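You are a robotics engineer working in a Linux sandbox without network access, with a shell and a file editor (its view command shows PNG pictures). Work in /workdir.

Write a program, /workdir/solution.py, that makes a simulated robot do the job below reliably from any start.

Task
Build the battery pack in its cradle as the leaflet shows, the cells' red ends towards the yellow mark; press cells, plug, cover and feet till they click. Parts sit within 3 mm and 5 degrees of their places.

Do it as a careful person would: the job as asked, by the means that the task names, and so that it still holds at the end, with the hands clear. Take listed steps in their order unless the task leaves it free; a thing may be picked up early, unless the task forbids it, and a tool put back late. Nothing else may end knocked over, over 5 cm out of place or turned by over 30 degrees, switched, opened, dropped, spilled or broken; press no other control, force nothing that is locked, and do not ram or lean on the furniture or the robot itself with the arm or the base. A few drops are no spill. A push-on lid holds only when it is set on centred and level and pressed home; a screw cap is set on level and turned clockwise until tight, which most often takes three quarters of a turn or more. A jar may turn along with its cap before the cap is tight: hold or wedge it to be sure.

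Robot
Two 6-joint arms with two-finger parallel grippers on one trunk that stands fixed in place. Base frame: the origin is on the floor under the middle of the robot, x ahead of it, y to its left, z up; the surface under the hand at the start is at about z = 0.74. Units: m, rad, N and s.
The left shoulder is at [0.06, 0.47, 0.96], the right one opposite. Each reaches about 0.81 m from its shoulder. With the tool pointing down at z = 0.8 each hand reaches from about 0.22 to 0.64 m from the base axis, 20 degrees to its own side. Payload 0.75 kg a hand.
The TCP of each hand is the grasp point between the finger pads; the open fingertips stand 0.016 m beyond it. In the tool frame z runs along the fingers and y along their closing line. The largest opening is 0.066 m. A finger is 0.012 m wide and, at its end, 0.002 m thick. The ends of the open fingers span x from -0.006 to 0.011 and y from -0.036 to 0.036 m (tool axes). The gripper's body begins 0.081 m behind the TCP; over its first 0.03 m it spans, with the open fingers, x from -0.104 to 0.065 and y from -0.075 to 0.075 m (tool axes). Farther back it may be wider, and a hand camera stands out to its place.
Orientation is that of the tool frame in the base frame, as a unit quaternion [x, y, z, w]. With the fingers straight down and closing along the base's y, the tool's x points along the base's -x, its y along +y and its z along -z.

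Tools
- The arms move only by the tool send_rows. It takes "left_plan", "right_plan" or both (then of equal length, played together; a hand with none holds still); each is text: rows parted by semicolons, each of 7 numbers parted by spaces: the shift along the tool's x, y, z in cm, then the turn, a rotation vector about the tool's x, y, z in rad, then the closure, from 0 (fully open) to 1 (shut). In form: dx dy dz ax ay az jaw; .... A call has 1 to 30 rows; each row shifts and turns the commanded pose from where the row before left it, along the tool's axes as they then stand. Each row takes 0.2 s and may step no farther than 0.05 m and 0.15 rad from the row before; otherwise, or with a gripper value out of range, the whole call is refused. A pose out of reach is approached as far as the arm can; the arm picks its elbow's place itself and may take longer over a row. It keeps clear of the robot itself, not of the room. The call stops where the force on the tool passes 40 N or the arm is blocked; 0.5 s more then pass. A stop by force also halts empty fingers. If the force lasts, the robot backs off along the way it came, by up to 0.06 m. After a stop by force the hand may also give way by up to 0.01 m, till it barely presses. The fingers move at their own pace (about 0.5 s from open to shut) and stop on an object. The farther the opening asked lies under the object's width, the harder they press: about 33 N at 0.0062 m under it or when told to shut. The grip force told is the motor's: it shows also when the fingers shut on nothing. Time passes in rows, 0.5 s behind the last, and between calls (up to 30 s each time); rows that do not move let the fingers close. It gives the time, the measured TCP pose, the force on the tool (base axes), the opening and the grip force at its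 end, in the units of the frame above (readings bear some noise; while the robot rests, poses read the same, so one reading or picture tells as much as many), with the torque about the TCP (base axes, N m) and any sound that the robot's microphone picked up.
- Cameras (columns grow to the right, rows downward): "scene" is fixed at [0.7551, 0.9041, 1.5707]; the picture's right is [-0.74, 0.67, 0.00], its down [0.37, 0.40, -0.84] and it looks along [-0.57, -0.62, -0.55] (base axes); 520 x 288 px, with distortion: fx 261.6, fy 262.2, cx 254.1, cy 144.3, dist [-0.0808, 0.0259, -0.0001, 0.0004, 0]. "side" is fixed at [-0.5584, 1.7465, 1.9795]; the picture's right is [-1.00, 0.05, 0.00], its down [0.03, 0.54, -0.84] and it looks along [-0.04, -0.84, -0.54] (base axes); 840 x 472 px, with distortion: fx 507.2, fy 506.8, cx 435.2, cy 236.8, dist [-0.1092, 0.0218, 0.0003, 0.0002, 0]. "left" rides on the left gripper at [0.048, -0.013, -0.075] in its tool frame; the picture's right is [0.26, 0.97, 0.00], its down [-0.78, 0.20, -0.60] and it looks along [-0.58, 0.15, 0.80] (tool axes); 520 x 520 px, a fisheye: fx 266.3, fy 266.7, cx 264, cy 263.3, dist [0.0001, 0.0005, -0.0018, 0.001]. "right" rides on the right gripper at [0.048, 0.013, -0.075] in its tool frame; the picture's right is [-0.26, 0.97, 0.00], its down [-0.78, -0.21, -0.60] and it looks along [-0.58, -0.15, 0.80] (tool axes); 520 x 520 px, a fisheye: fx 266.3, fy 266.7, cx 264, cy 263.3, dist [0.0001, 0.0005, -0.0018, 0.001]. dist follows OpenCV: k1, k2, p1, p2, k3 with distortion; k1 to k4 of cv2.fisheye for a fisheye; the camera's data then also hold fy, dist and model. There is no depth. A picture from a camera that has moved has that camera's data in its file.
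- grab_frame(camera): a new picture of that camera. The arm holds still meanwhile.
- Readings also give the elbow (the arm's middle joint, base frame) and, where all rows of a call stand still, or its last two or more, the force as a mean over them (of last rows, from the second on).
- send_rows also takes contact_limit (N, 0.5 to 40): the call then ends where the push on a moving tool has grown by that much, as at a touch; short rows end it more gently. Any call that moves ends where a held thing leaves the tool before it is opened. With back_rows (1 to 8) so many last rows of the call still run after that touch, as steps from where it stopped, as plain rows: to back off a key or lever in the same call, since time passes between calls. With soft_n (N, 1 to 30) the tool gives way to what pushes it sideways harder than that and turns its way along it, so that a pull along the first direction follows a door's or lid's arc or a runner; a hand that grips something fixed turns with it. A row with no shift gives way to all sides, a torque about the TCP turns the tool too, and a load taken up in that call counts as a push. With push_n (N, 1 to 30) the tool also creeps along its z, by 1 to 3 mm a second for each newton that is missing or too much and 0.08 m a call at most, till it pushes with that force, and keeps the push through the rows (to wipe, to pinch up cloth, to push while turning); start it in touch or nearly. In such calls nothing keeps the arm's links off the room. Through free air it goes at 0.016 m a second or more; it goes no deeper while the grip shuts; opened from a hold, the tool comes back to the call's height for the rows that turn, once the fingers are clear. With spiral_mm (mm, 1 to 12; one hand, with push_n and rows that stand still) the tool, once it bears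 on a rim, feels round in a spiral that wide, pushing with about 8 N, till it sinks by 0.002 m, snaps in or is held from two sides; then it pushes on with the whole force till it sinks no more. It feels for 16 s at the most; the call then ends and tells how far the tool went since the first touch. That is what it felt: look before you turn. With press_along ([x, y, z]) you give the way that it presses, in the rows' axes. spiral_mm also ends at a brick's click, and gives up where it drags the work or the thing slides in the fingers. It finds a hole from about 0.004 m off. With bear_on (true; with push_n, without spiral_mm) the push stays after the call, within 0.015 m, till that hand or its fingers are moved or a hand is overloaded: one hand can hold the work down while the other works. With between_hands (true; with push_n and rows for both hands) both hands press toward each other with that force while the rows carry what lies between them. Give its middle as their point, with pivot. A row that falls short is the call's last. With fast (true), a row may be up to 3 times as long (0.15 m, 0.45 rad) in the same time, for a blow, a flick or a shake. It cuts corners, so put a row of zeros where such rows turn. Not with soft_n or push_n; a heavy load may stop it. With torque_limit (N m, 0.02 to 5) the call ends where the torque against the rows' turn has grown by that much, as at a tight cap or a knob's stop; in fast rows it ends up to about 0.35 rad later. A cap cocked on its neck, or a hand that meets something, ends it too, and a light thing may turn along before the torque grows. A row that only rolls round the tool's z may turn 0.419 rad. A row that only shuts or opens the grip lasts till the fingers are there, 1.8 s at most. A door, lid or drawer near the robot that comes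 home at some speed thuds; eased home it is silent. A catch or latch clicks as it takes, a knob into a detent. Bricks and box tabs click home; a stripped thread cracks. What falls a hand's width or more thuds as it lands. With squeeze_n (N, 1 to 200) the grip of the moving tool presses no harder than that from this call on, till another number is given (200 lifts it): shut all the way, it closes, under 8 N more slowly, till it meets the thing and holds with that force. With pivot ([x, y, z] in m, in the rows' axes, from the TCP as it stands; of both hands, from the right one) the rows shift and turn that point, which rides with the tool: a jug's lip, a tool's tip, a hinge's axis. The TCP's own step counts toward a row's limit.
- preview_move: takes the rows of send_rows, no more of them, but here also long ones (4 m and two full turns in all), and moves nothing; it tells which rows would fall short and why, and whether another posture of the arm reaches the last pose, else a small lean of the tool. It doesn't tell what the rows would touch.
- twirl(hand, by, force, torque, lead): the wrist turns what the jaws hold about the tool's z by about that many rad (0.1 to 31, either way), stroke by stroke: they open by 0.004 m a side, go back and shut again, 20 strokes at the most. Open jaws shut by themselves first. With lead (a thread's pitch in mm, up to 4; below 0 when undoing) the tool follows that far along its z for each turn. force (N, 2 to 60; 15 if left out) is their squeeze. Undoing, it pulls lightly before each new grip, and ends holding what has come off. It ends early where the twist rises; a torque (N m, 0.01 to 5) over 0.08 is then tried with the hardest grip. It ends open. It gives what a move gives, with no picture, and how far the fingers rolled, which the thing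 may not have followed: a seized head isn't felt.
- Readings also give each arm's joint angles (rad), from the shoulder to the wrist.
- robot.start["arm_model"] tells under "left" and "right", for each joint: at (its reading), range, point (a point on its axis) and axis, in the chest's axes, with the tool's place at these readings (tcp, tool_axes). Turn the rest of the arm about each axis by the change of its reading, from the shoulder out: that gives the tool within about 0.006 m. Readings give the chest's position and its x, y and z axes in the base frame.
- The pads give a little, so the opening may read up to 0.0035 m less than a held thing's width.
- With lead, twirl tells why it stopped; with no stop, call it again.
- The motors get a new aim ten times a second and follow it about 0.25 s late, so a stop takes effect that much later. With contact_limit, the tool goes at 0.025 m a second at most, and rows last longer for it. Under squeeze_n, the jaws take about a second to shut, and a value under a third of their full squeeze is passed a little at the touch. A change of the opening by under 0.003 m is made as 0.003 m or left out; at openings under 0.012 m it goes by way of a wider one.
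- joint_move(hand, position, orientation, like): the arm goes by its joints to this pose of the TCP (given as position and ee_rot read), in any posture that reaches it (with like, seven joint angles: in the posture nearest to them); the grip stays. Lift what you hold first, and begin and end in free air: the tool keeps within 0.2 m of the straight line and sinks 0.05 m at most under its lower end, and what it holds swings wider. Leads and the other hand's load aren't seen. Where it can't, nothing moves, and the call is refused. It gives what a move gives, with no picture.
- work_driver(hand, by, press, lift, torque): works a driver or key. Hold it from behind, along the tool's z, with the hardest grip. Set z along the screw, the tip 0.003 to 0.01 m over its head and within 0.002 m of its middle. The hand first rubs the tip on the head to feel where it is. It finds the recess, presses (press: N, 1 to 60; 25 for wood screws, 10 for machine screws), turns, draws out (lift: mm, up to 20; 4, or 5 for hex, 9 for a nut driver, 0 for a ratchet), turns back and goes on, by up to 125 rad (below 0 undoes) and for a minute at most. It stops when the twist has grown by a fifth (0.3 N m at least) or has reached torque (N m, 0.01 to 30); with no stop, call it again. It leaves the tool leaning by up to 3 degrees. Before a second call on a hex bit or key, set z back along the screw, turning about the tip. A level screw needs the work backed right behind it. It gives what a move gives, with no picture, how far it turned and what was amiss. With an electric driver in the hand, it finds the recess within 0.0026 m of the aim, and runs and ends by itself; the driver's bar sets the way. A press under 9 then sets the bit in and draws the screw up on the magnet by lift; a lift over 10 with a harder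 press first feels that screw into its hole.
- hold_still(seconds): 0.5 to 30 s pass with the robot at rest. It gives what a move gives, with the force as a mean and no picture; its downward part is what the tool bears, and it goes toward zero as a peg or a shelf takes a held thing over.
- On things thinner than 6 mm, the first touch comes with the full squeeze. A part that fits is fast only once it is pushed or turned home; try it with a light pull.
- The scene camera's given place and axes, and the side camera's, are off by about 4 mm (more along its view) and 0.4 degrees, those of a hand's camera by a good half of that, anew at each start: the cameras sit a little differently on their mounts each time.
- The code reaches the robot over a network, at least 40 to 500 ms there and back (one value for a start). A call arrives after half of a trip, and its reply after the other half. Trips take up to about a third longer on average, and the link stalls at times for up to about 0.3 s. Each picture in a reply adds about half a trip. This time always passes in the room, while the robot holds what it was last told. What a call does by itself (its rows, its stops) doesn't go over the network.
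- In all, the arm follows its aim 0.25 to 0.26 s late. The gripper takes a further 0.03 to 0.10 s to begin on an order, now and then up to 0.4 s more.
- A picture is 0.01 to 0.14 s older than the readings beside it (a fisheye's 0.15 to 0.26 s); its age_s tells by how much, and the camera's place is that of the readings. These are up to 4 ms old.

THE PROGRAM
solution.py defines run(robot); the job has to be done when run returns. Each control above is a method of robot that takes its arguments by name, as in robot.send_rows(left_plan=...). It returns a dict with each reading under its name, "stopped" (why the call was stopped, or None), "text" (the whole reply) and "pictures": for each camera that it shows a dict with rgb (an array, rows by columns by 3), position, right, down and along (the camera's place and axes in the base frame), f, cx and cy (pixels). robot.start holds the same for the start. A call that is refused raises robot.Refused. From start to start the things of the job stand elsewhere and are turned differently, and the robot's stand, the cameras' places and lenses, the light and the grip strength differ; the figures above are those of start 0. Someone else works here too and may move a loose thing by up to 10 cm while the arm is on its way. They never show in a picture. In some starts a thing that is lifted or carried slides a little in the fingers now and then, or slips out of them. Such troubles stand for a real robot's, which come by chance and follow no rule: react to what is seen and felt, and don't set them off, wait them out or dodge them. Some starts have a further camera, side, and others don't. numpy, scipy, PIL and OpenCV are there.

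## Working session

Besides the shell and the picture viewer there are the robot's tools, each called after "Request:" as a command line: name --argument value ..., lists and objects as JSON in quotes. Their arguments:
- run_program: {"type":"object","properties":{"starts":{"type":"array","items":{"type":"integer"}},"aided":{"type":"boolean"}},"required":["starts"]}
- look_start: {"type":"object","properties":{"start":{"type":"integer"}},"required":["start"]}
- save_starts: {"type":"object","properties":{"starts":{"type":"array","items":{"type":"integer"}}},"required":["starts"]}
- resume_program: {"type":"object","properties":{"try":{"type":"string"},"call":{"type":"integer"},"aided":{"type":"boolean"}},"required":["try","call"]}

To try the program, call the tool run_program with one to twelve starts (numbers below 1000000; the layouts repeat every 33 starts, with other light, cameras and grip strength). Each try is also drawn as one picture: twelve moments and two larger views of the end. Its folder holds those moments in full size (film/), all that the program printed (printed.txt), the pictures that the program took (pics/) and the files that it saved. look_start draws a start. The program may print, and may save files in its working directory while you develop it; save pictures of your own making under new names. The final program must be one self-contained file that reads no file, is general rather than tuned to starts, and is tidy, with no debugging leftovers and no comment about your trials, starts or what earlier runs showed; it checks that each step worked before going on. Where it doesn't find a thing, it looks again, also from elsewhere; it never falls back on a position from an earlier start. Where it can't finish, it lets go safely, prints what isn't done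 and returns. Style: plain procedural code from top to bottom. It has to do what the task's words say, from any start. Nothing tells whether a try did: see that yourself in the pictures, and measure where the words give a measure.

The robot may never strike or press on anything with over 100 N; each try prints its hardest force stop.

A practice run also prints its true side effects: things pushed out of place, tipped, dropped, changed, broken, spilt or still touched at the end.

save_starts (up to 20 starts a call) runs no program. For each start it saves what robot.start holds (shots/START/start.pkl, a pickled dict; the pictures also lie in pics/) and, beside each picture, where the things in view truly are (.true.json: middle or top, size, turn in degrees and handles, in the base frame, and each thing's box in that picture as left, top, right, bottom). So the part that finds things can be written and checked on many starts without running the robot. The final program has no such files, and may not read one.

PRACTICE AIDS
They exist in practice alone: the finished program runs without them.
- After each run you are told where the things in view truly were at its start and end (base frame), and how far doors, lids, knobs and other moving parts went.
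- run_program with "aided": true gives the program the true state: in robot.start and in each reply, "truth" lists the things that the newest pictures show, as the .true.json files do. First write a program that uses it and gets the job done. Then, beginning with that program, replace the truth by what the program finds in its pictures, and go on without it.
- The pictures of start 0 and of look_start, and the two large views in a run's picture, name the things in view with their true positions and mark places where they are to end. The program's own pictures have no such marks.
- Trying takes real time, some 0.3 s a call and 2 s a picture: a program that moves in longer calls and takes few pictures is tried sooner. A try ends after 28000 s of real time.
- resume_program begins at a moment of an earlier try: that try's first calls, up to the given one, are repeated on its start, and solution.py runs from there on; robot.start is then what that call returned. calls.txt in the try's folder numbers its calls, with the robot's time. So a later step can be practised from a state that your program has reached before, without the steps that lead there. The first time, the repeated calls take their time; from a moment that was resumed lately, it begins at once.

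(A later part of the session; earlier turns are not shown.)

```bash
cd /workdir && wc -l src/*.py dev/*.py && cat build.sh py && cat src/a_base.py
```

```text
  279 src/a_base.py
  273 src/b_see.py
  122 src/c_shapes.py
  172 src/d_calib.py
  233 src/e_find.py
  228 src/f_plan.py
   10 src/z_run.py
   41 dev/close.py
   33 dev/common.py
   25 dev/joint.py
   27 dev/press.py
   20 dev/survey.py
 1463 total
#!/bin/bash
# usage: build.sh [dev-file ...]  -> solution.py
cd /workdir
cat src/[a-z]_*.py "$@" > solution.py
cat src/[a-z]_*.py > lib.py
python3 -m py_compile solution.py
#!/bin/bash
cd /workdir; PYTHONPATH=/workdir:$PYTHONPATH exec python3 "$@"
"""Builds the battery pack: shell, six cells, board, plug, cover and two feet, in the leaflet's order.

The arms calibrate themselves on the cradle. Every part is then found in the hand cameras, measured
again in the fingers, brought over its seat, pressed home and checked in a last picture.
Poses are 4 x 4 matrices; lengths are in metres unless a name or comment says otherwise.
"""
import cv2
import numpy as np
from scipy.spatial.transform import Rotation

HANDS = ('left', 'right')
SIDE = {'left': 1, 'right': -1}
OTHER = {'left': 'right', 'right': 'left'}
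MM = 0.001
DEG = np.pi / 180
TABLE = 0.74
WIDEST = 0.066

S = {}  # everything that the program knows; filled by run()


# ---------------------------------------------------------------- poses

def rx(a):
    return np.array([[1, 0, 0], [0, np.cos(a), -np.sin(a)], [0, np.sin(a), np.cos(a)]])


def ry(a):
    return np.array([[np.cos(a), 0, np.sin(a)], [0, 1, 0], [-np.sin(a), 0, np.cos(a)]])


def rz(a):
    return np.array([[np.cos(a), -np.sin(a), 0], [np.sin(a), np.cos(a), 0], [0, 0, 1]])


def rot(vector):
    return cv2.Rodrigues(np.array(vector, float))[0]


def rotvec(R):
    return Rotation.from_matrix(R).as_rotvec()


def pose(R=np.eye(3), p=(0, 0, 0)):
    M = np.eye(4)
    M[:3, :3], M[:3, 3] = R, p
    return M


def shift(x=0.0, y=0.0, z=0.0):
    return pose(p=(x, y, z))


def inv(M):
    return pose(M[:3, :3].T, -M[:3, :3].T @ M[:3, 3])


def apply(M, points):
    return np.asarray(points, float) @ M[:3, :3].T + M[:3, 3]


def twist(x):
    return pose(rot(x[3:]), x[:3])


def untwist(M):
    return np.r_[M[:3, 3], rotvec(M[:3, :3])]


def yaw_of(M):
    return np.arctan2(M[1, 0], M[0, 0])


def wrap(a):
    return (a + np.pi) % (2 * np.pi) - np.pi


def unit(v):
    return v / (np.linalg.norm(v, axis=-1, keepdims=True) + 1e-12)


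def orthonormal(R):
    u, _, v = np.linalg.svd(R)
    return u @ v


def lying(x, y, z, yaw):
    return pose(rz(yaw), (x, y, z))


# ---------------------------------------------------------------- the arms

DOWN = np.diag([-1.0, 1.0, -1.0])
FLANGE = ry(-np.pi / 2) @ DOWN
UPPER_ARM, ELBOW_BEND, FOREARM, HAND_LENGTH = 0.30585, 0.19595, 0.3, 0.1998
REACH = 0.596  # shoulder to wrist, with the elbow still a little bent
# Friction holds a joint while its aim leads it by something between these two angles.
BAND = np.array([[-2.6, -31, -1.5, -2.5, -7.5, -3], [2.6, 8, 7.5, 2.5, -2.5, 3]]) * 1e-3
STIFFNESS = np.array([80.0, 210.0, 260.0, 60.0, 80.0, 30.0])  # N m per rad


def shoulder(hand):
    return np.array([0.06, 0.47 * SIDE[hand], 0.96])


def forward(hand, q):
    """Tool pose and Jacobian at the six joint angles q."""
    base = shoulder(hand)
    A = rz(q[0])
    elbow = base + (A @ ry(q[1] + ELBOW_BEND))[:, 2] * UPPER_ARM
    B = A @ ry(q[1] + q[2] - np.pi / 2)
    wrist = elbow + B[:, 0] * FOREARM
    C = B @ rx(q[3])
    D = C @ ry(q[4])
    R = D @ rx(q[5]) @ FLANGE
    p = wrist + R[:, 2] * HAND_LENGTH
    axes = np.array([A[:, 2], A[:, 1], A[:, 1], B[:, 0], C[:, 1], D[:, 0]])
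    arms = p - np.array([base, base, elbow, wrist, wrist, wrist])
    return pose(R, p), np.hstack([np.cross(axes, arms), axes]).T


def wrist_of(hand, M):
    return M[:3, 3] - M[:3, 2] * HAND_LENGTH - shoulder(hand)


def joints(hand, M):
    """Joint angles for a tool pose, with the elbow up."""
    w = wrist_of(hand, M)
    bend = np.arccos(np.clip((w @ w - UPPER_ARM ** 2 - FOREARM ** 2) / (2 * UPPER_ARM * FOREARM), -1, 1))
    lean = np.arctan2(np.hypot(w[0], w[1]), w[2])
    lean -= np.arctan2(FOREARM * np.sin(bend), UPPER_ARM + FOREARM * np.cos(bend))
    q = [np.arctan2(w[1], w[0]), lean - ELBOW_BEND, bend + ELBOW_BEND]
    W = (rz(q[0]) @ ry(q[1] + q[2] - np.pi / 2)).T @ M[:3, :3] @ FLANGE.T
    return np.array(q + [np.arctan2(W[1, 0], -W[2, 0]), np.arccos(np.clip(W[0, 0], -1, 1)),
                         np.arctan2(W[0, 1], W[0, 2])])


def read_pose(hand):
    reading = S['reading']
    return pose(Rotation.from_quat(reading[hand + '_ee_rot']).as_matrix(), reading[hand + '_position'])


def true_pose(hand, as_read):
    return forward(hand, joints(hand, as_read) + S['offsets'][hand])[0]


def tool(hand):
    """Where the tool truly is."""
    return true_pose(hand, read_pose(hand))


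def opening(hand):
    return S['reading'][hand + '_gripper_width']


def in_reach(hand, M, reach=REACH):
    if not 0.22 < np.linalg.norm(wrist_of(hand, M)) < reach:
        return False
    q = joints(hand, M)
    return abs(q[3]) < 1.3 and 0.3 < q[4] < 2.1 and abs(q[5]) < 2.88 and q[2] < 2.9


def pulled_in(hand, M, reach=REACH):
    """The pose, drawn towards the shoulder as far as is needed to reach it."""
    w = wrist_of(hand, M)
    keep = min(1.0, np.sqrt(max(reach ** 2 - w[2] ** 2, 0.01)) / np.hypot(w[0], w[1]))
    return shift(*(w[:2] * (keep - 1))) @ M


def read_joints(hand):
    return joints(hand, read_pose(hand))


def send(paths, **options):
    """Plays the aims in paths (hand: list of poses); returns the last reply."""
    steps = {}
    for hand, path in paths.items():
        steps[hand] = []
        for aim in path:
            step = untwist(inv(S['aim'][hand]) @ aim)
            count = int(max(np.linalg.norm(step[:3]) / 0.049, np.linalg.norm(step[3:]) / 0.147)) + 1
            parts = [twist(step * i / count) for i in range(count + 1)]
            steps[hand] += [untwist(inv(a) @ b) for a, b in zip(parts, parts[1:])]
            S['aim'][hand] = aim
    count = max(len(rows) for rows in steps.values())
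    heard = ''
    for first in range(0, count, 30):
        plans = {}
        for hand, rows in steps.items():
            rows = (rows + [np.zeros(6)] * (count - len(rows)))[first:first + 30]
            plans[hand + '_plan'] = '; '.join(
                ' '.join('%.5f' % v for v in [*row[:3] * 100, *row[3:], 1 - S['jaw'][hand] / WIDEST]) for row in rows)
        reply = S['robot'].send_rows(**plans, **options)
        S['reading'].update(reply)
        S['clicks'] += 'click' in reply['text']
        if reply['stopped']:
            S['aim'].update({hand: read_pose(hand) for hand in paths})
            break
    return reply


def route(hand, start, end, pace):
    """Poses from start to end along a line, turning the way that the wrist's roll allows."""
    turn = joints(hand, end) - joints(hand, start)
    spin = Rotation.from_matrix(end[:3, :3] @ start[:3, :3].T).as_quat()
    spin = turn[0] - turn[5] + wrap(2 * np.arctan2(spin[2], spin[3]) - turn[0] + turn[5])
    tilt = rotvec(start[:3, :3].T @ rz(-spin) @ end[:3, :3])
    line = end[:3, 3] - start[:3, 3]
    count = int(max(np.linalg.norm(line) / pace, (abs(spin) + np.linalg.norm(tilt)) / 0.13)) + 1
    reach = np.clip(max(np.linalg.norm(wrist_of(hand, M)) + 1e-6 for M in (start, end)), REACH, 0.603)
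    return [pulled_in(hand, pose(rz(spin * t) @ start[:3, :3] @ rot(tilt * t), start[:3, 3] + line * t), reach)
            for t in np.arange(1, count + 1) / count]


def aim_for(hand, q, lead):
    """The aim under which the joints come to rest at q; lead is 1 for a rising joint, -1 for a falling one."""
    low, high = S['band'][hand]
    q = q + (low + high) / 2 + lead * (high - low) / 2
    q[2] = max(q[2], ELBOW_BEND + 0.1)
    return forward(hand, q)[0]


def aims(hand, targets, pace):
    """The aims that bring the tool through the true poses in targets, with friction allowed for."""
    now, here = read_joints(hand), tool(hand)
    low, high = S['band'][hand]
    lead = np.clip((2 * (joints(hand, S['aim'][hand]) - now) - low - high) / (high - low), -1, 1)
    path = []
    for target in targets:
        for M in route(hand, here, target, pace):
            goal = joints(hand, M) - S['offsets'][hand]
            before, lead = lead, np.clip(lead + (goal - now) / 0.0015, -1, 1)
            if abs(lead[1] - before[1]) > 0.7:
                path.append(aim_for(hand, now, lead))
            path.append(aim_for(hand, goal, lead))
            now, here = goal, M
    S['goal'][hand] = now, lead
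    return path + path[-1:]


def learn_friction(hand):
    """Shifts the friction band by part of what the last move in free air has missed."""
    goal, lead = S['goal'][hand]
    miss = np.clip(goal - read_joints(hand), -0.015, 0.015)
    band = S['band'][hand] + 0.45 * miss
    band[:, 1] += 0.35 * miss[1] * lead[1] * np.array([-1, 1])
    S['band'][hand] = np.clip(band, BAND - 0.03, BAND + 0.03)
    S['band'][hand][0, 1] = min(S['band'][hand][0, 1], S['band'][hand][1, 1] - 0.01)


def move(hand, *targets, pace=0.035, free=True):
    reply = send({hand: aims(hand, targets, pace)})
    if free and not reply['stopped']:
        learn_friction(hand)
    return reply


def move_both(targets):
    return send({hand: aims(hand, targets[hand], 0.035) for hand in HANDS})


def push(hand, force, rows=4, sink=0.0):
    """Bears on what lies under the tool with a force (base axes), rising over some rows."""
    q = read_joints(hand)
    J = forward(hand, q + S['offsets'][hand])[1]
    way = np.linalg.solve(J, np.r_[unit(np.array(force, float)), 0, 0, 0])
    load = J[:3].T @ force / STIFFNESS + way * sink
    path = [aim_for(hand, q + load * i / rows, np.tanh(way * 2)) for i in range(1, rows + 1)]
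    return send({hand: path + path[-1:]})


def relax(hand):
    """Takes the load off the joints without moving them."""
    return send({hand: [aim_for(hand, read_joints(hand), np.zeros(6))]})


def set_jaw(hand, width, **options):
    S['jaw'][hand] = float(np.clip(width, 0, WIDEST))
    return send({hand: [S['aim'][hand]] * 2}, **options)
```

```bash
cd /workdir && cat src/b_see.py src/c_shapes.py
```

```text
# ---------------------------------------------------------------- pictures

MOUNT = {hand: pose(orthonormal([[0.2563 * s, -0.7757, -0.5766], [0.9666, 0.2057 * s, 0.1529 * s], [0, -0.5966, 0.8026]]),
                    (0.0475, -0.0125 * s, -0.0746)) for hand, s in SIDE.items()}
# Corners of a hull around one open finger, in the tool frame (mm).
FINGER_HULL = MM * np.array([[9, 32.5, 16.8], [0, 32.2, 15.4], [-22, 35, -60], [-22, 38, -80], [12.5, 64, -22],
                             [13, 95, -42], [16, 95, -62], [18, 38, -80]])


def pixels(lens, points):
    """Fisheye projection of points in the camera frame."""
    r = np.hypot(points[..., 0], points[..., 1]) + 1e-12
    angle = np.arctan2(r, points[..., 2])
    k, t = lens['dist'], angle * angle
    scale = angle * (1 + t * (k[0] + t * (k[1] + t * (k[2] + t * k[3])))) / r
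    return np.stack([lens['cx'] + lens['f'] * scale * points[..., 0],
                     lens['cy'] + lens['fy'] * scale * points[..., 1]], -1)


def sample(image, at):
    flat = at.reshape(-1, 2).astype(np.float32)
    count = len(flat)
    flat = np.vstack([flat, np.zeros((1024 - count % 1024, 2), np.float32)]).reshape(-1, 1024, 2)
    values = cv2.remap(image, flat, None, cv2.INTER_LINEAR)
    return values.reshape(flat.shape[0] * 1024, -1)[:count].reshape(at.shape[:-1] + image.shape[2:])


def mount(hand):
    """The camera's pose in the tool frame."""
    return MOUNT[hand] @ twist(S['mount'][hand])


def eye(picture):
    """The camera's true pose when it took the picture."""
    return true_pose(picture['hand'], picture['tool']) @ mount(picture['hand'])


def free_view(picture):
    """Mask of the pixels that show neither the gripper nor the black rim."""
    height, width = picture['rgb'].shape[:2]
    v, u = np.mgrid[:height, :width]
    u, v = (u - picture['cx']) / picture['f'], (v - picture['cy']) / picture['fy']
    rays = np.dstack([u, v, np.hypot(u, v) / np.tan(np.hypot(u, v) + 1e-9)]) @ mount(picture['hand'])[:3, :3].T
    free = ((np.hypot(u, v) < 1.1) & (unit(rays)[..., 2] > 0.02)).astype(np.uint8)
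    mix = np.linspace(0, 1, 12)[:, None, None, None]
    for side in (1, -1):
        hull = (FINGER_HULL - [0, (WIDEST - picture['opening']) / 2, 0]) * [1, side, 1]
        points = apply(inv(mount(picture['hand'])), (hull[:, None] * mix + hull[None] * (1 - mix)).reshape(-1, 3))
        flat = cv2.convexHull((points[:, :2] / np.maximum(points[:, 2:], 0.002)).astype(np.float32))[:, 0]
        rim = unit(np.c_[flat, np.ones(len(flat))])
        rim = (rim[:, None] * (1 - mix[:, 0, 0]) + np.roll(rim, -1, 0)[:, None] * mix[:, 0, 0]).reshape(-1, 3)
        cv2.fillPoly(free, [np.int32(np.round(pixels(picture, rim)))], 0)
    return cv2.erode(free, np.ones((5, 5), np.uint8), borderValue=0).astype(np.float32)


def prepare(hand, raw, width):
    picture = {key: raw[key] for key in ('rgb', 'f', 'fy', 'cx', 'cy', 'dist')}
    camera = pose(orthonormal(np.stack([raw['right'], raw['down'], raw['along']], 1)), raw['position'])
    picture.update(hand=hand, tool=camera @ inv(MOUNT[hand]), opening=width)
    picture['smooth'] = cv2.GaussianBlur(raw['rgb'].astype(np.float32), (0, 0), 0.7)
    picture['free'] = free_view(picture)
    return picture


def look(hand):
    return prepare(hand, S['robot'].grab_frame(camera=hand)['pictures'][hand], opening(hand))


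def bench_grey(picture):
    """The colour that the bare bench has, or would have, at each pixel."""
    camera = eye(picture)
    places = plane(np.clip(camera[:2, 3], (0.42, -0.45), (0.5, 0.15)), (0.2, 0.3), TABLE, 6 * MM)
    at = pixels(picture, apply(inv(camera), places.reshape(-1, 3)))
    at = at[sample(picture['free'], at) > 0.99]
    colour = np.log(sample(picture['smooth'], at) + 4)
    level = colour.mean(1)
    tint = colour - level[:, None]
    grey = (np.abs(tint).max(1) < 0.2) & (level > np.log(55))
    if grey.sum() < 50:
        return np.full(3, 140.0)
    terms = lambda u, v: np.stack([1 + 0 * u, u, v, u * u, u * v, v * v], -1)
    A = terms(*(at / 260 - 1).T)
    field, own_tint = np.r_[np.percentile(level[grey], 40), np.zeros(5)], np.median(tint[grey], 0)
    for tolerance in (0.2, 0.15, 0.12, 0.1):
        bare = (np.abs(level - A @ field) < tolerance) & (np.abs(tint - own_tint).max(1) < tolerance / 3)
        if bare.sum() > 20:
            field = np.linalg.solve(A[bare].T @ A[bare] + np.diag([0, 3, 3, 8, 8, 8]), A[bare].T @ level[bare])
            own_tint = np.median(tint[bare], 0)
    v, u = np.mgrid[:picture['rgb'].shape[0], :picture['rgb'].shape[1]] / 260 - 1
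    return np.exp((terms(u, v) @ field)[..., None] + own_tint)


def layers(picture):
    """For each colour that matters, how surely each pixel has it; level is the log of its brightness."""
    if 'layers' not in picture:
        r, g, b = np.moveaxis(np.log((picture['smooth'] + 4) / bench_grey(picture)), -1, 0).astype(np.float32)
        level = (r + g + b) / 3
        ramp = lambda value, low, high: np.clip((value - low) / (high - low), 0, 1)
        tint = np.maximum(np.abs(r - g), np.abs(b - g))
        picture['layers'] = {
            'green': ramp(np.minimum(g - r, g - b + 0.1), 0.15, 0.35) * ramp(g, -1.5, -1.1),
            'red': ramp(r - g, 0.45, 0.7) * ramp(r, -1.0, -0.7),
            'yellow': ramp(g - b, 0.35, 0.55) * ramp(r - g, -0.08, 0) * ramp(r - g, 0.55, 0.4) * ramp(r, -0.6, -0.4),
            'blue': ramp(np.minimum(b - r, b - g + 0.2), 0.25, 0.45) * ramp(b, -0.9, -0.6),
            'dark': ramp(level, -0.55, -0.8) * ramp(tint, 0.45, 0.3),
            'cream': ramp(r, 0.06, 0.2) * ramp(r - g, 0.3, 0.2),
            'gold': ramp(g - b, 0.06, 0.25) * ramp(r, -0.25, 0) * ramp(r - g, 0.4, 0.3) * ramp(r - g, -0.08, -0.02),
            'plain': ramp(tint, 0.13, 0.08) * ramp(level, 0.2, 0.13) * ramp(level, -0.55, -0.4),
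            'floor': ramp(r - b, 0.25, 0.4) * ramp(r - g, 0.12, 0.2) * ramp(r - g, 0.8, 0.65),
            'strange': np.maximum.reduce([ramp(tint, 0.12, 0.2), ramp(level, 0.18, 0.25), ramp(level, -0.9, -1.2)]),
            'level': np.clip(level, -0.5, 0.2)}
    return picture['layers']


def plane(middle, half, z, step):
    """A grid of points at height z, with columns along x."""
    x, y = np.meshgrid(*(np.arange(c - h, c + h + 1e-9, step) for c, h in zip(middle, half)))
    return np.dstack([x, y, z + 0 * x]).astype(np.float32)


def evidence(pictures, places, names, taken=()):
    """The named layers at the places, the nearest views counting most, and where anything was seen.

    What the things taken cover in a picture is left out."""
    total, sums = 1e-9, dict.fromkeys(names, 0)
    for picture in pictures:
        points = apply(inv(eye(picture)), places)
        at = pixels(picture, points).astype(np.float32)
        free = cv2.remap(picture['free'] * ~covered(picture, taken), at, None, cv2.INTER_LINEAR) > 0.99
        weight = free / (10 * np.linalg.norm(points, axis=-1)) ** 6
        total = total + weight
        for name in names:
            sums[name] = sums[name] + weight * cv2.remap(layers(picture)[name], at, None, cv2.INTER_LINEAR)
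    return {name: (value / total).astype(np.float32) for name, value in sums.items()}, total > 1e-6


# ---------------------------------------------------------------- fitting outlines
# An outline is an array with one row for each edge point: place, direction of the edge, a direction
# that points out of the thing, and the mix of red, green and blue that is higher inside than outside.

BRIGHT = np.ones(3) / 3
DARK = -BRIGHT
YELLOW = np.array([0.5, 0.5, -1])
GREEN = np.array([-0.6, 1, -0.4])
RED = np.array([1, -0.6, -0.4])
BLUE = np.array([-0.8, -0.2, 1])


def edge(a, b, outward, colour, step=3.0, margin=1.0):
    """Edge points from a to b, both in mm."""
    a, b = np.array(a, float), np.array(b, float)
    length = np.linalg.norm(b - a)
    t = np.linspace(margin / length, 1 - margin / length, max(2, int(length / step)))[:, None]
    return np.hstack([(a + (b - a) * t) * MM, np.tile(np.r_[(b - a) / length, outward, colour], (len(t), 1))])


def rectangle(x0, x1, y0, y1, z, colour, step=3.0, margin=1.0):
    return np.vstack([edge((x0, y0, z), (x1, y0, z), (0, -1, 0), colour, step, margin),
                      edge((x0, y1, z), (x1, y1, z), (0, 1, 0), colour, step, margin),
                      edge((x0, y0, z), (x0, y1, z), (-1, 0, 0), colour, step, margin),
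                      edge((x1, y0, z), (x1, y1, z), (1, 0, 0), colour, step, margin)])


def box_outline(low, high, viewer, colour, step=3.0, inner=False):
    """The silhouette of a box (mm) as seen from viewer (m); with inner, its other visible edges too."""
    corners = np.array([low, high], float)
    facing = np.array([viewer / MM < corners[0], viewer / MM > corners[1]])
    edges = []
    for along, i, j in ((0, 1, 2), (1, 0, 2), (2, 0, 1)):
        for si, sj in ((0, 0), (0, 1), (1, 0), (1, 1)):
            if facing[si, i] != facing[sj, j] or inner and facing[si, i]:
                ends, outward = corners.copy(), np.zeros(3)
                ends[:, i], ends[:, j] = corners[si, i], corners[sj, j]
                outward[[i, j]] = 2 * si - 1, 2 * sj - 1
                edges.append(edge(ends[0], ends[1], outward, colour, step, 0.6))
    return np.vstack(edges) if edges else np.zeros((0, 12))


def hidden(points, viewer, boxes):
    """Which points lie behind one of the boxes, each given as (pose, low corner, high corner)."""
    behind = np.zeros(len(points), bool)
    for frame, low, high in boxes:
        origin = apply(inv(frame), viewer)
        rays = apply(inv(frame), points) - origin + 1e-12
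        near, far = np.sort([(np.array(low) - origin) / rays, (np.array(high) - origin) / rays], 0)
        behind |= near.max(1) < np.minimum(far.min(1), 0.995)
    return behind


def find_edges(picture, M, outline, radius):
    """For each outline point the best edge within radius pixels: place, normal, strength, in view."""
    P = outline[:, :3]
    at = pixels(picture, apply(M, P))
    along = unit(pixels(picture, apply(M, P + outline[:, 3:6] * 1e-4)) - at)
    normal = along[:, ::-1] * [1, -1]
    normal *= np.sign(((pixels(picture, apply(M, P + outline[:, 6:9] * 1e-4)) - at) * normal).sum(1))[:, None]
    steps = np.arange(-radius - 1, radius + 1.01, 0.5)
    comb = (at[:, None, None] + steps[:, None, None] * normal[:, None, None]
            + np.array([-1.3, 0, 1.3])[:, None] * along[:, None, None])
    profile = (sample(picture['smooth'], comb).mean(2) * outline[:, None, 9:]).sum(2)
    free = sample(picture['free'], comb[:, :, 1]) > 0.99
    slope = (profile[:, :-2] - profile[:, 2:]) * (free[:, :-2] & free[:, 2:])
    peaks = slope[:, 1:-1] * ((slope[:, 1:-1] >= slope[:, :-2]) & (slope[:, 1:-1] >= slope[:, 2:]))
    best = (peaks * (1 - 0.5 * (steps[2:-2] / radius) ** 2)).argmax(1)
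    rows = np.arange(len(P))
    a, b, c = (slope[rows, best + i] for i in range(3))
    offset = steps[best + 2] + 0.25 * np.clip((a - c) / (a - 2 * b + c - 1e-6), -1, 1)
    middle = len(steps) // 2
    return at + offset[:, None] * normal, normal, peaks[rows, best], free[:, middle - 2:middle + 3].all(1)


def fit(pictures, shape, start, spread, boxes=(), radii=(7, 5, 3, 2, 2), least=3.0):
    """Fits shape (viewer -> outline) near the pose start; spread is the prior's deviation in start's axes.

    Gives the pose, the information that the pictures hold on it, the number of edge points
    that agree, and their share of those in view."""
    prior = np.diag(1 / np.square(spread))
    X, info, count, in_view = start, np.zeros((6, 6)), 0, 0
    for radius in radii:
        views = []
        for picture in pictures:
            camera = eye(picture)
            outline = shape(apply(inv(X), camera[:3, 3]))
            outline = outline[~hidden(apply(X, outline[:, :3]), camera[:3, 3], boxes)]
            if len(outline) > 5:
                views.append((picture, inv(camera), outline[:, :3], *find_edges(picture, inv(camera) @ X, outline, radius)))
        for _ in range(3):
            info, pull, count, in_view = np.zeros((6, 6)), np.zeros(6), 0, 0
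            for picture, to_camera, P, found, normal, strength, free in views:
                M = to_camera @ X
                points = apply(M, P)
                at = pixels(picture, points)
                miss = ((at - found) * normal).sum(1)
                slope = np.stack([((pixels(picture, points + d * 1e-5) - at) * normal).sum(1) for d in M[:3, :3].T], 1) / 1e-5
                J = np.hstack([slope, np.cross(P, slope)])
                trust = free * np.clip(strength / least - 1, 0, 1)
                weight = trust / (1 + (miss / (0.3 * radius)) ** 2) ** 2 / (0.45 * radius) ** 2
                info, pull = info + J.T @ (J * weight[:, None]), pull + J.T @ (weight * miss)
                count, in_view = count + int(((trust > 0) & (np.abs(miss) < 1)).sum()), in_view + free.sum()
            X = X @ twist(-np.linalg.solve(info + prior, pull + prior @ untwist(inv(start) @ X)))
    return {'pose': X, 'info': info, 'count': count, 'share': count / max(in_view, 1)}


def scan(picture, shape, start, reach, turn, boxes=()):
    """The pose on the plane of start, within reach and turn of it, where the outline meets most edges."""
    camera = eye(picture)
    outline = shape(apply(inv(start), camera[:3, 3]))
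    outline = outline[~hidden(apply(start, outline[:, :3]), camera[:3, 3], boxes)]
    outline = outline[::max(1, len(outline) // 70)]
    if len(outline) < 6:
        return start
    blurred = cv2.GaussianBlur(picture['smooth'], (0, 0), 1.5)
    slopes = [cv2.Sobel(blurred, -1, dx, 1 - dx) / 8 * picture['free'][..., None] for dx in (1, 0)]
    step = max(3.0 * np.linalg.norm(camera[:3, 3] - start[:3, 3]) / picture['f'], reach / 14)
    grid = np.arange(-int(reach / step), int(reach / step) + 1) * step
    shifts = np.stack(np.meshgrid(grid, grid, [0]), -1).reshape(-1, 3)
    turns = int(turn * np.abs(outline[:, :2]).max() / step / 1.5) + 1
    best = (-1, start)
    for angle in np.linspace(-turn, turn, 2 * turns + 1):
        X = start @ pose(rz(angle))
        M = inv(camera) @ X
        points = apply(M, outline[:, :3])
        at = pixels(picture, points)
        normal = unit(pixels(picture, apply(M, outline[:, :3] + outline[:, 3:6] * 1e-4)) - at)[:, ::-1] * [1, -1]
        normal *= np.sign(((pixels(picture, apply(M, outline[:, :3] + outline[:, 6:9] * 1e-4)) - at) * normal).sum(1))[:, None]
        moved = pixels(picture, (points + (shifts @ M[:3, :3].T)[:, None]).astype(np.float32))
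        drop = -sum((sample(slopes[i], moved) * (outline[:, 9:] * normal[:, i:i + 1])).sum(2) for i in (0, 1))
        score = np.sqrt(np.clip(drop, 0, 12)).sum(1)
        if score.max() > best[0]:
            best = (score.max(), X @ shift(*shifts[score.argmax()]))
    return best[1]


# ---------------------------------------------------------------- the things' shapes (mm)
# Each thing has x along its length and z up, from the middle of its underside. The shell's x points to its
# tongue, the cradle's to its mark. Cell and plug are taken from their centres: a cell's x points to its
# red end, the plug's to its comb.

# The silhouettes of the open fingers in the tool frame: ends of each edge and the way out of it.
FINGER_EDGES = [((7.5, 32.8, 16.7), (0.6, 32.4, 15.2), (0, 0, 1)), ((7.5, -33.3, 16.7), (0.6, -32.6, 15.3), (0, 0, 1)),
                ((-1.05, 32.25, 12.01), (-16.46, 36.15, -41.5), (-1, -1, 0)),
                ((-1.45, -32.28, 12.11), (-17.68, -35.61, -41.22), (-1, 1, 0)),
                ((8.62, 34.4, 14.78), (11.53, 62.45, -21.17), (1, 1, 0.5)),
                ((8.44, -34.94, 14.76), (12.53, -63.35, -20.83), (1, -1, 0.5))]
CRADLE_TOP = TABLE + 6 * MM
CRADLE_EDGES = np.vstack([rectangle(-137, 137, -39.9, 39.9, 0, BRIGHT, 4, 5),
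                          edge((135.6, -22, 0), (135.6, 22, 0), (1, 0, 0), YELLOW),
                          *(edge((128, 21.8 * s, 0), (135.6, 21.8 * s, 0), (0, s, 0), YELLOW, 2) for s in (1, -1))])
TONGUE_EDGES = np.vstack([edge((126.7, -27, 3.7), (126.7, 27, 3.7), (1, 0, 0), YELLOW, 2),
                          *(edge((111, 27.1 * s, 3.7), (126.7, 27.1 * s, 3.7), (0, s, 0), YELLOW, 2) for s in (1, -1))])


def cradle_shape(viewer):
    return CRADLE_EDGES


def holder_shape(viewer):
    return rectangle(-121.8, 121.8, -45.9, 45.9, 3, BLUE, 5, 4)


def shell_shape(viewer):
    body = box_outline((-110, -28.8, 0), (110, 28.8, 7.5), viewer, DARK)
    return np.vstack([body[body[:, 0] < 0.1095], TONGUE_EDGES])


def cover_shape(viewer):
    return box_outline((-110, -29, 0), (110, 29, 16.2), viewer, DARK)


def board_shape(viewer):
    return box_outline((-61.6, -0.9, 0.5), (61.6, 0.9, 18), viewer, GREEN, 2)


def plug_shape(viewer):
    return box_outline((-8, -19.9, -9.9), (8, 19.9, 9.9), viewer, BRIGHT, 1.5)


def foot_shape(viewer):
    """The top, which is lighter than the sides and than the shade around them."""
    return rectangle(-11.6, 11.6, -6.7, 6.7, 12, BRIGHT, 1.2)


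def arc(x, first, last, outward, colour):
    angle = np.linspace(first, last, 11)[1:-1]
    c, s, none = np.cos(angle), np.sin(angle), 0 * angle
    return np.c_[np.c_[none + x, 8.9 * c, 8.9 * s] * MM, none, -s, c, none + outward, none, none, np.tile(colour, (9, 1))]


def cell_shape(viewer):
    middle = np.arctan2(viewer[2], viewer[1])
    half = np.arccos(min(8.9 * MM / np.hypot(viewer[1], viewer[2]), 0.9))
    near, far = (middle - 0.85 * half, middle + 0.85 * half), (middle + half, middle + 2 * np.pi - half)
    edges = [arc(21.7, *near, -1, (RED - GREEN) / 2), arc(31.4, *(far if viewer[0] > 0.032 else near), 1, RED),
             arc(-32.2, *(far if viewer[0] < -0.032 else near), -1, GREEN)]
    for angle in (middle - half, middle + half):
        out = np.array([0, np.cos(angle), np.sin(angle)])
        edges += [edge(out * 8.9 + [a, 0, 0], out * 8.9 + [b, 0, 0], out, colour, 2)
                  for a, b, colour in ((-32, 20, GREEN), (23, 30, RED))]
    return np.vstack(edges)


SHAPES = {'cradle': cradle_shape, 'holder': holder_shape, 'shell': shell_shape, 'cover': cover_shape,
          'board': board_shape, 'plug': plug_shape, 'foot': foot_shape, 'cell': cell_shape}


def mirrored(*boxes):
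    """The boxes (x0, x1, y0, y1, z0, z1) and their images on the other sides of both middle lines."""
    return [(*sorted([sx * b[0], sx * b[1]]), *sorted([sy * b[2], sy * b[3]]), *b[4:])
            for b in boxes for sx in (1, -1) for sy in (1, -1)]


# What each thing takes up; the first box is its bulk, which hides what lies behind it.
SOLIDS = {
    'cradle': [(-137, 137, -40, 40, -6, 0)] + mirrored((96, 114, 30, 37, 0, 8), (119, 126, 0, 18, 0, 8)),
    'holder': [(-122, 122, -46, 46, 0, 4)] + mirrored((0, 108, 21, 28, 0, 10), (47, 56, 34, 44, 0, 10)),
    'shell': [(-110, 128, -29, 29, 0, 3)] + mirrored(
        (0, 110, 27, 29, 0, 8), (33, 37, 6, 24, 0, 15), (103, 108, 6, 24, 0, 15), (53, 66, 0, 5, 0, 14),
        *((x - 4, x + 4, y - 1, y + 1, 0, 13) for x in (24, 46, 94) for y in (4, 24.5))),
    'cover': [(-110, 110, -29, 29, 0, 16)] + mirrored((63.5, 92.5, 0, 9.5, 0, 21)),
    'board': [(-62, 62, -1, 1, 0, 18)],
    'plug': [(-8, 8, -20, 20, -10, 10)],
    'foot': [(-12, 12, -7, 7, 0, 12)],
    'cell': [(-32, 32, -6.8, 6.8, -6.8, 6.8)] + [(x, x + 22, -w, w, -h, h) for x in (-33, -11, 11) for w, h in ((9, 3.5), (3.5, 9))],
}


def corners(box):
    return MM * np.array([[x, y, z] for x in box[:2] for y in box[2:4] for z in box[4:]])


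def bulk(thing, grow=0.0):
    box = np.reshape(SOLIDS[thing['kind']][0], (3, 2)) * MM
    return thing['pose'], box[:, 0] - grow, box[:, 1] + grow


def others(*but):
    """The bulks of all known things but those given."""
    return [bulk(thing, MM) for thing in S['things'] if not any(thing is one for one in but)
            and thing['kind'] not in ('holder', 'shell')]


def covered(picture, things, grow=2.5):
    """Mask of the pixels that the things, grown by some mm, take up."""
    mask = np.zeros(picture['rgb'].shape[:2], np.uint8)
    to_camera = inv(eye(picture))
    for thing in things:
        box = np.add(SOLIDS[thing['kind']][0], np.array([-1, 1] * 3) * (grow + 1.5 * (thing['kind'] == 'cell')))
        box[5] += 5 * (thing['kind'] == 'shell')
        cuts = np.linspace(box[0], box[1], int((box[1] - box[0]) / 40) + 2)
        for piece in zip(cuts, cuts[1:]):
            at = pixels(picture, apply(to_camera @ thing['pose'], corners([*piece, *box[2:]])))
            cv2.fillConvexPoly(mask, cv2.convexHull(np.int32(np.round(at))), 1)
    return mask > 0
```

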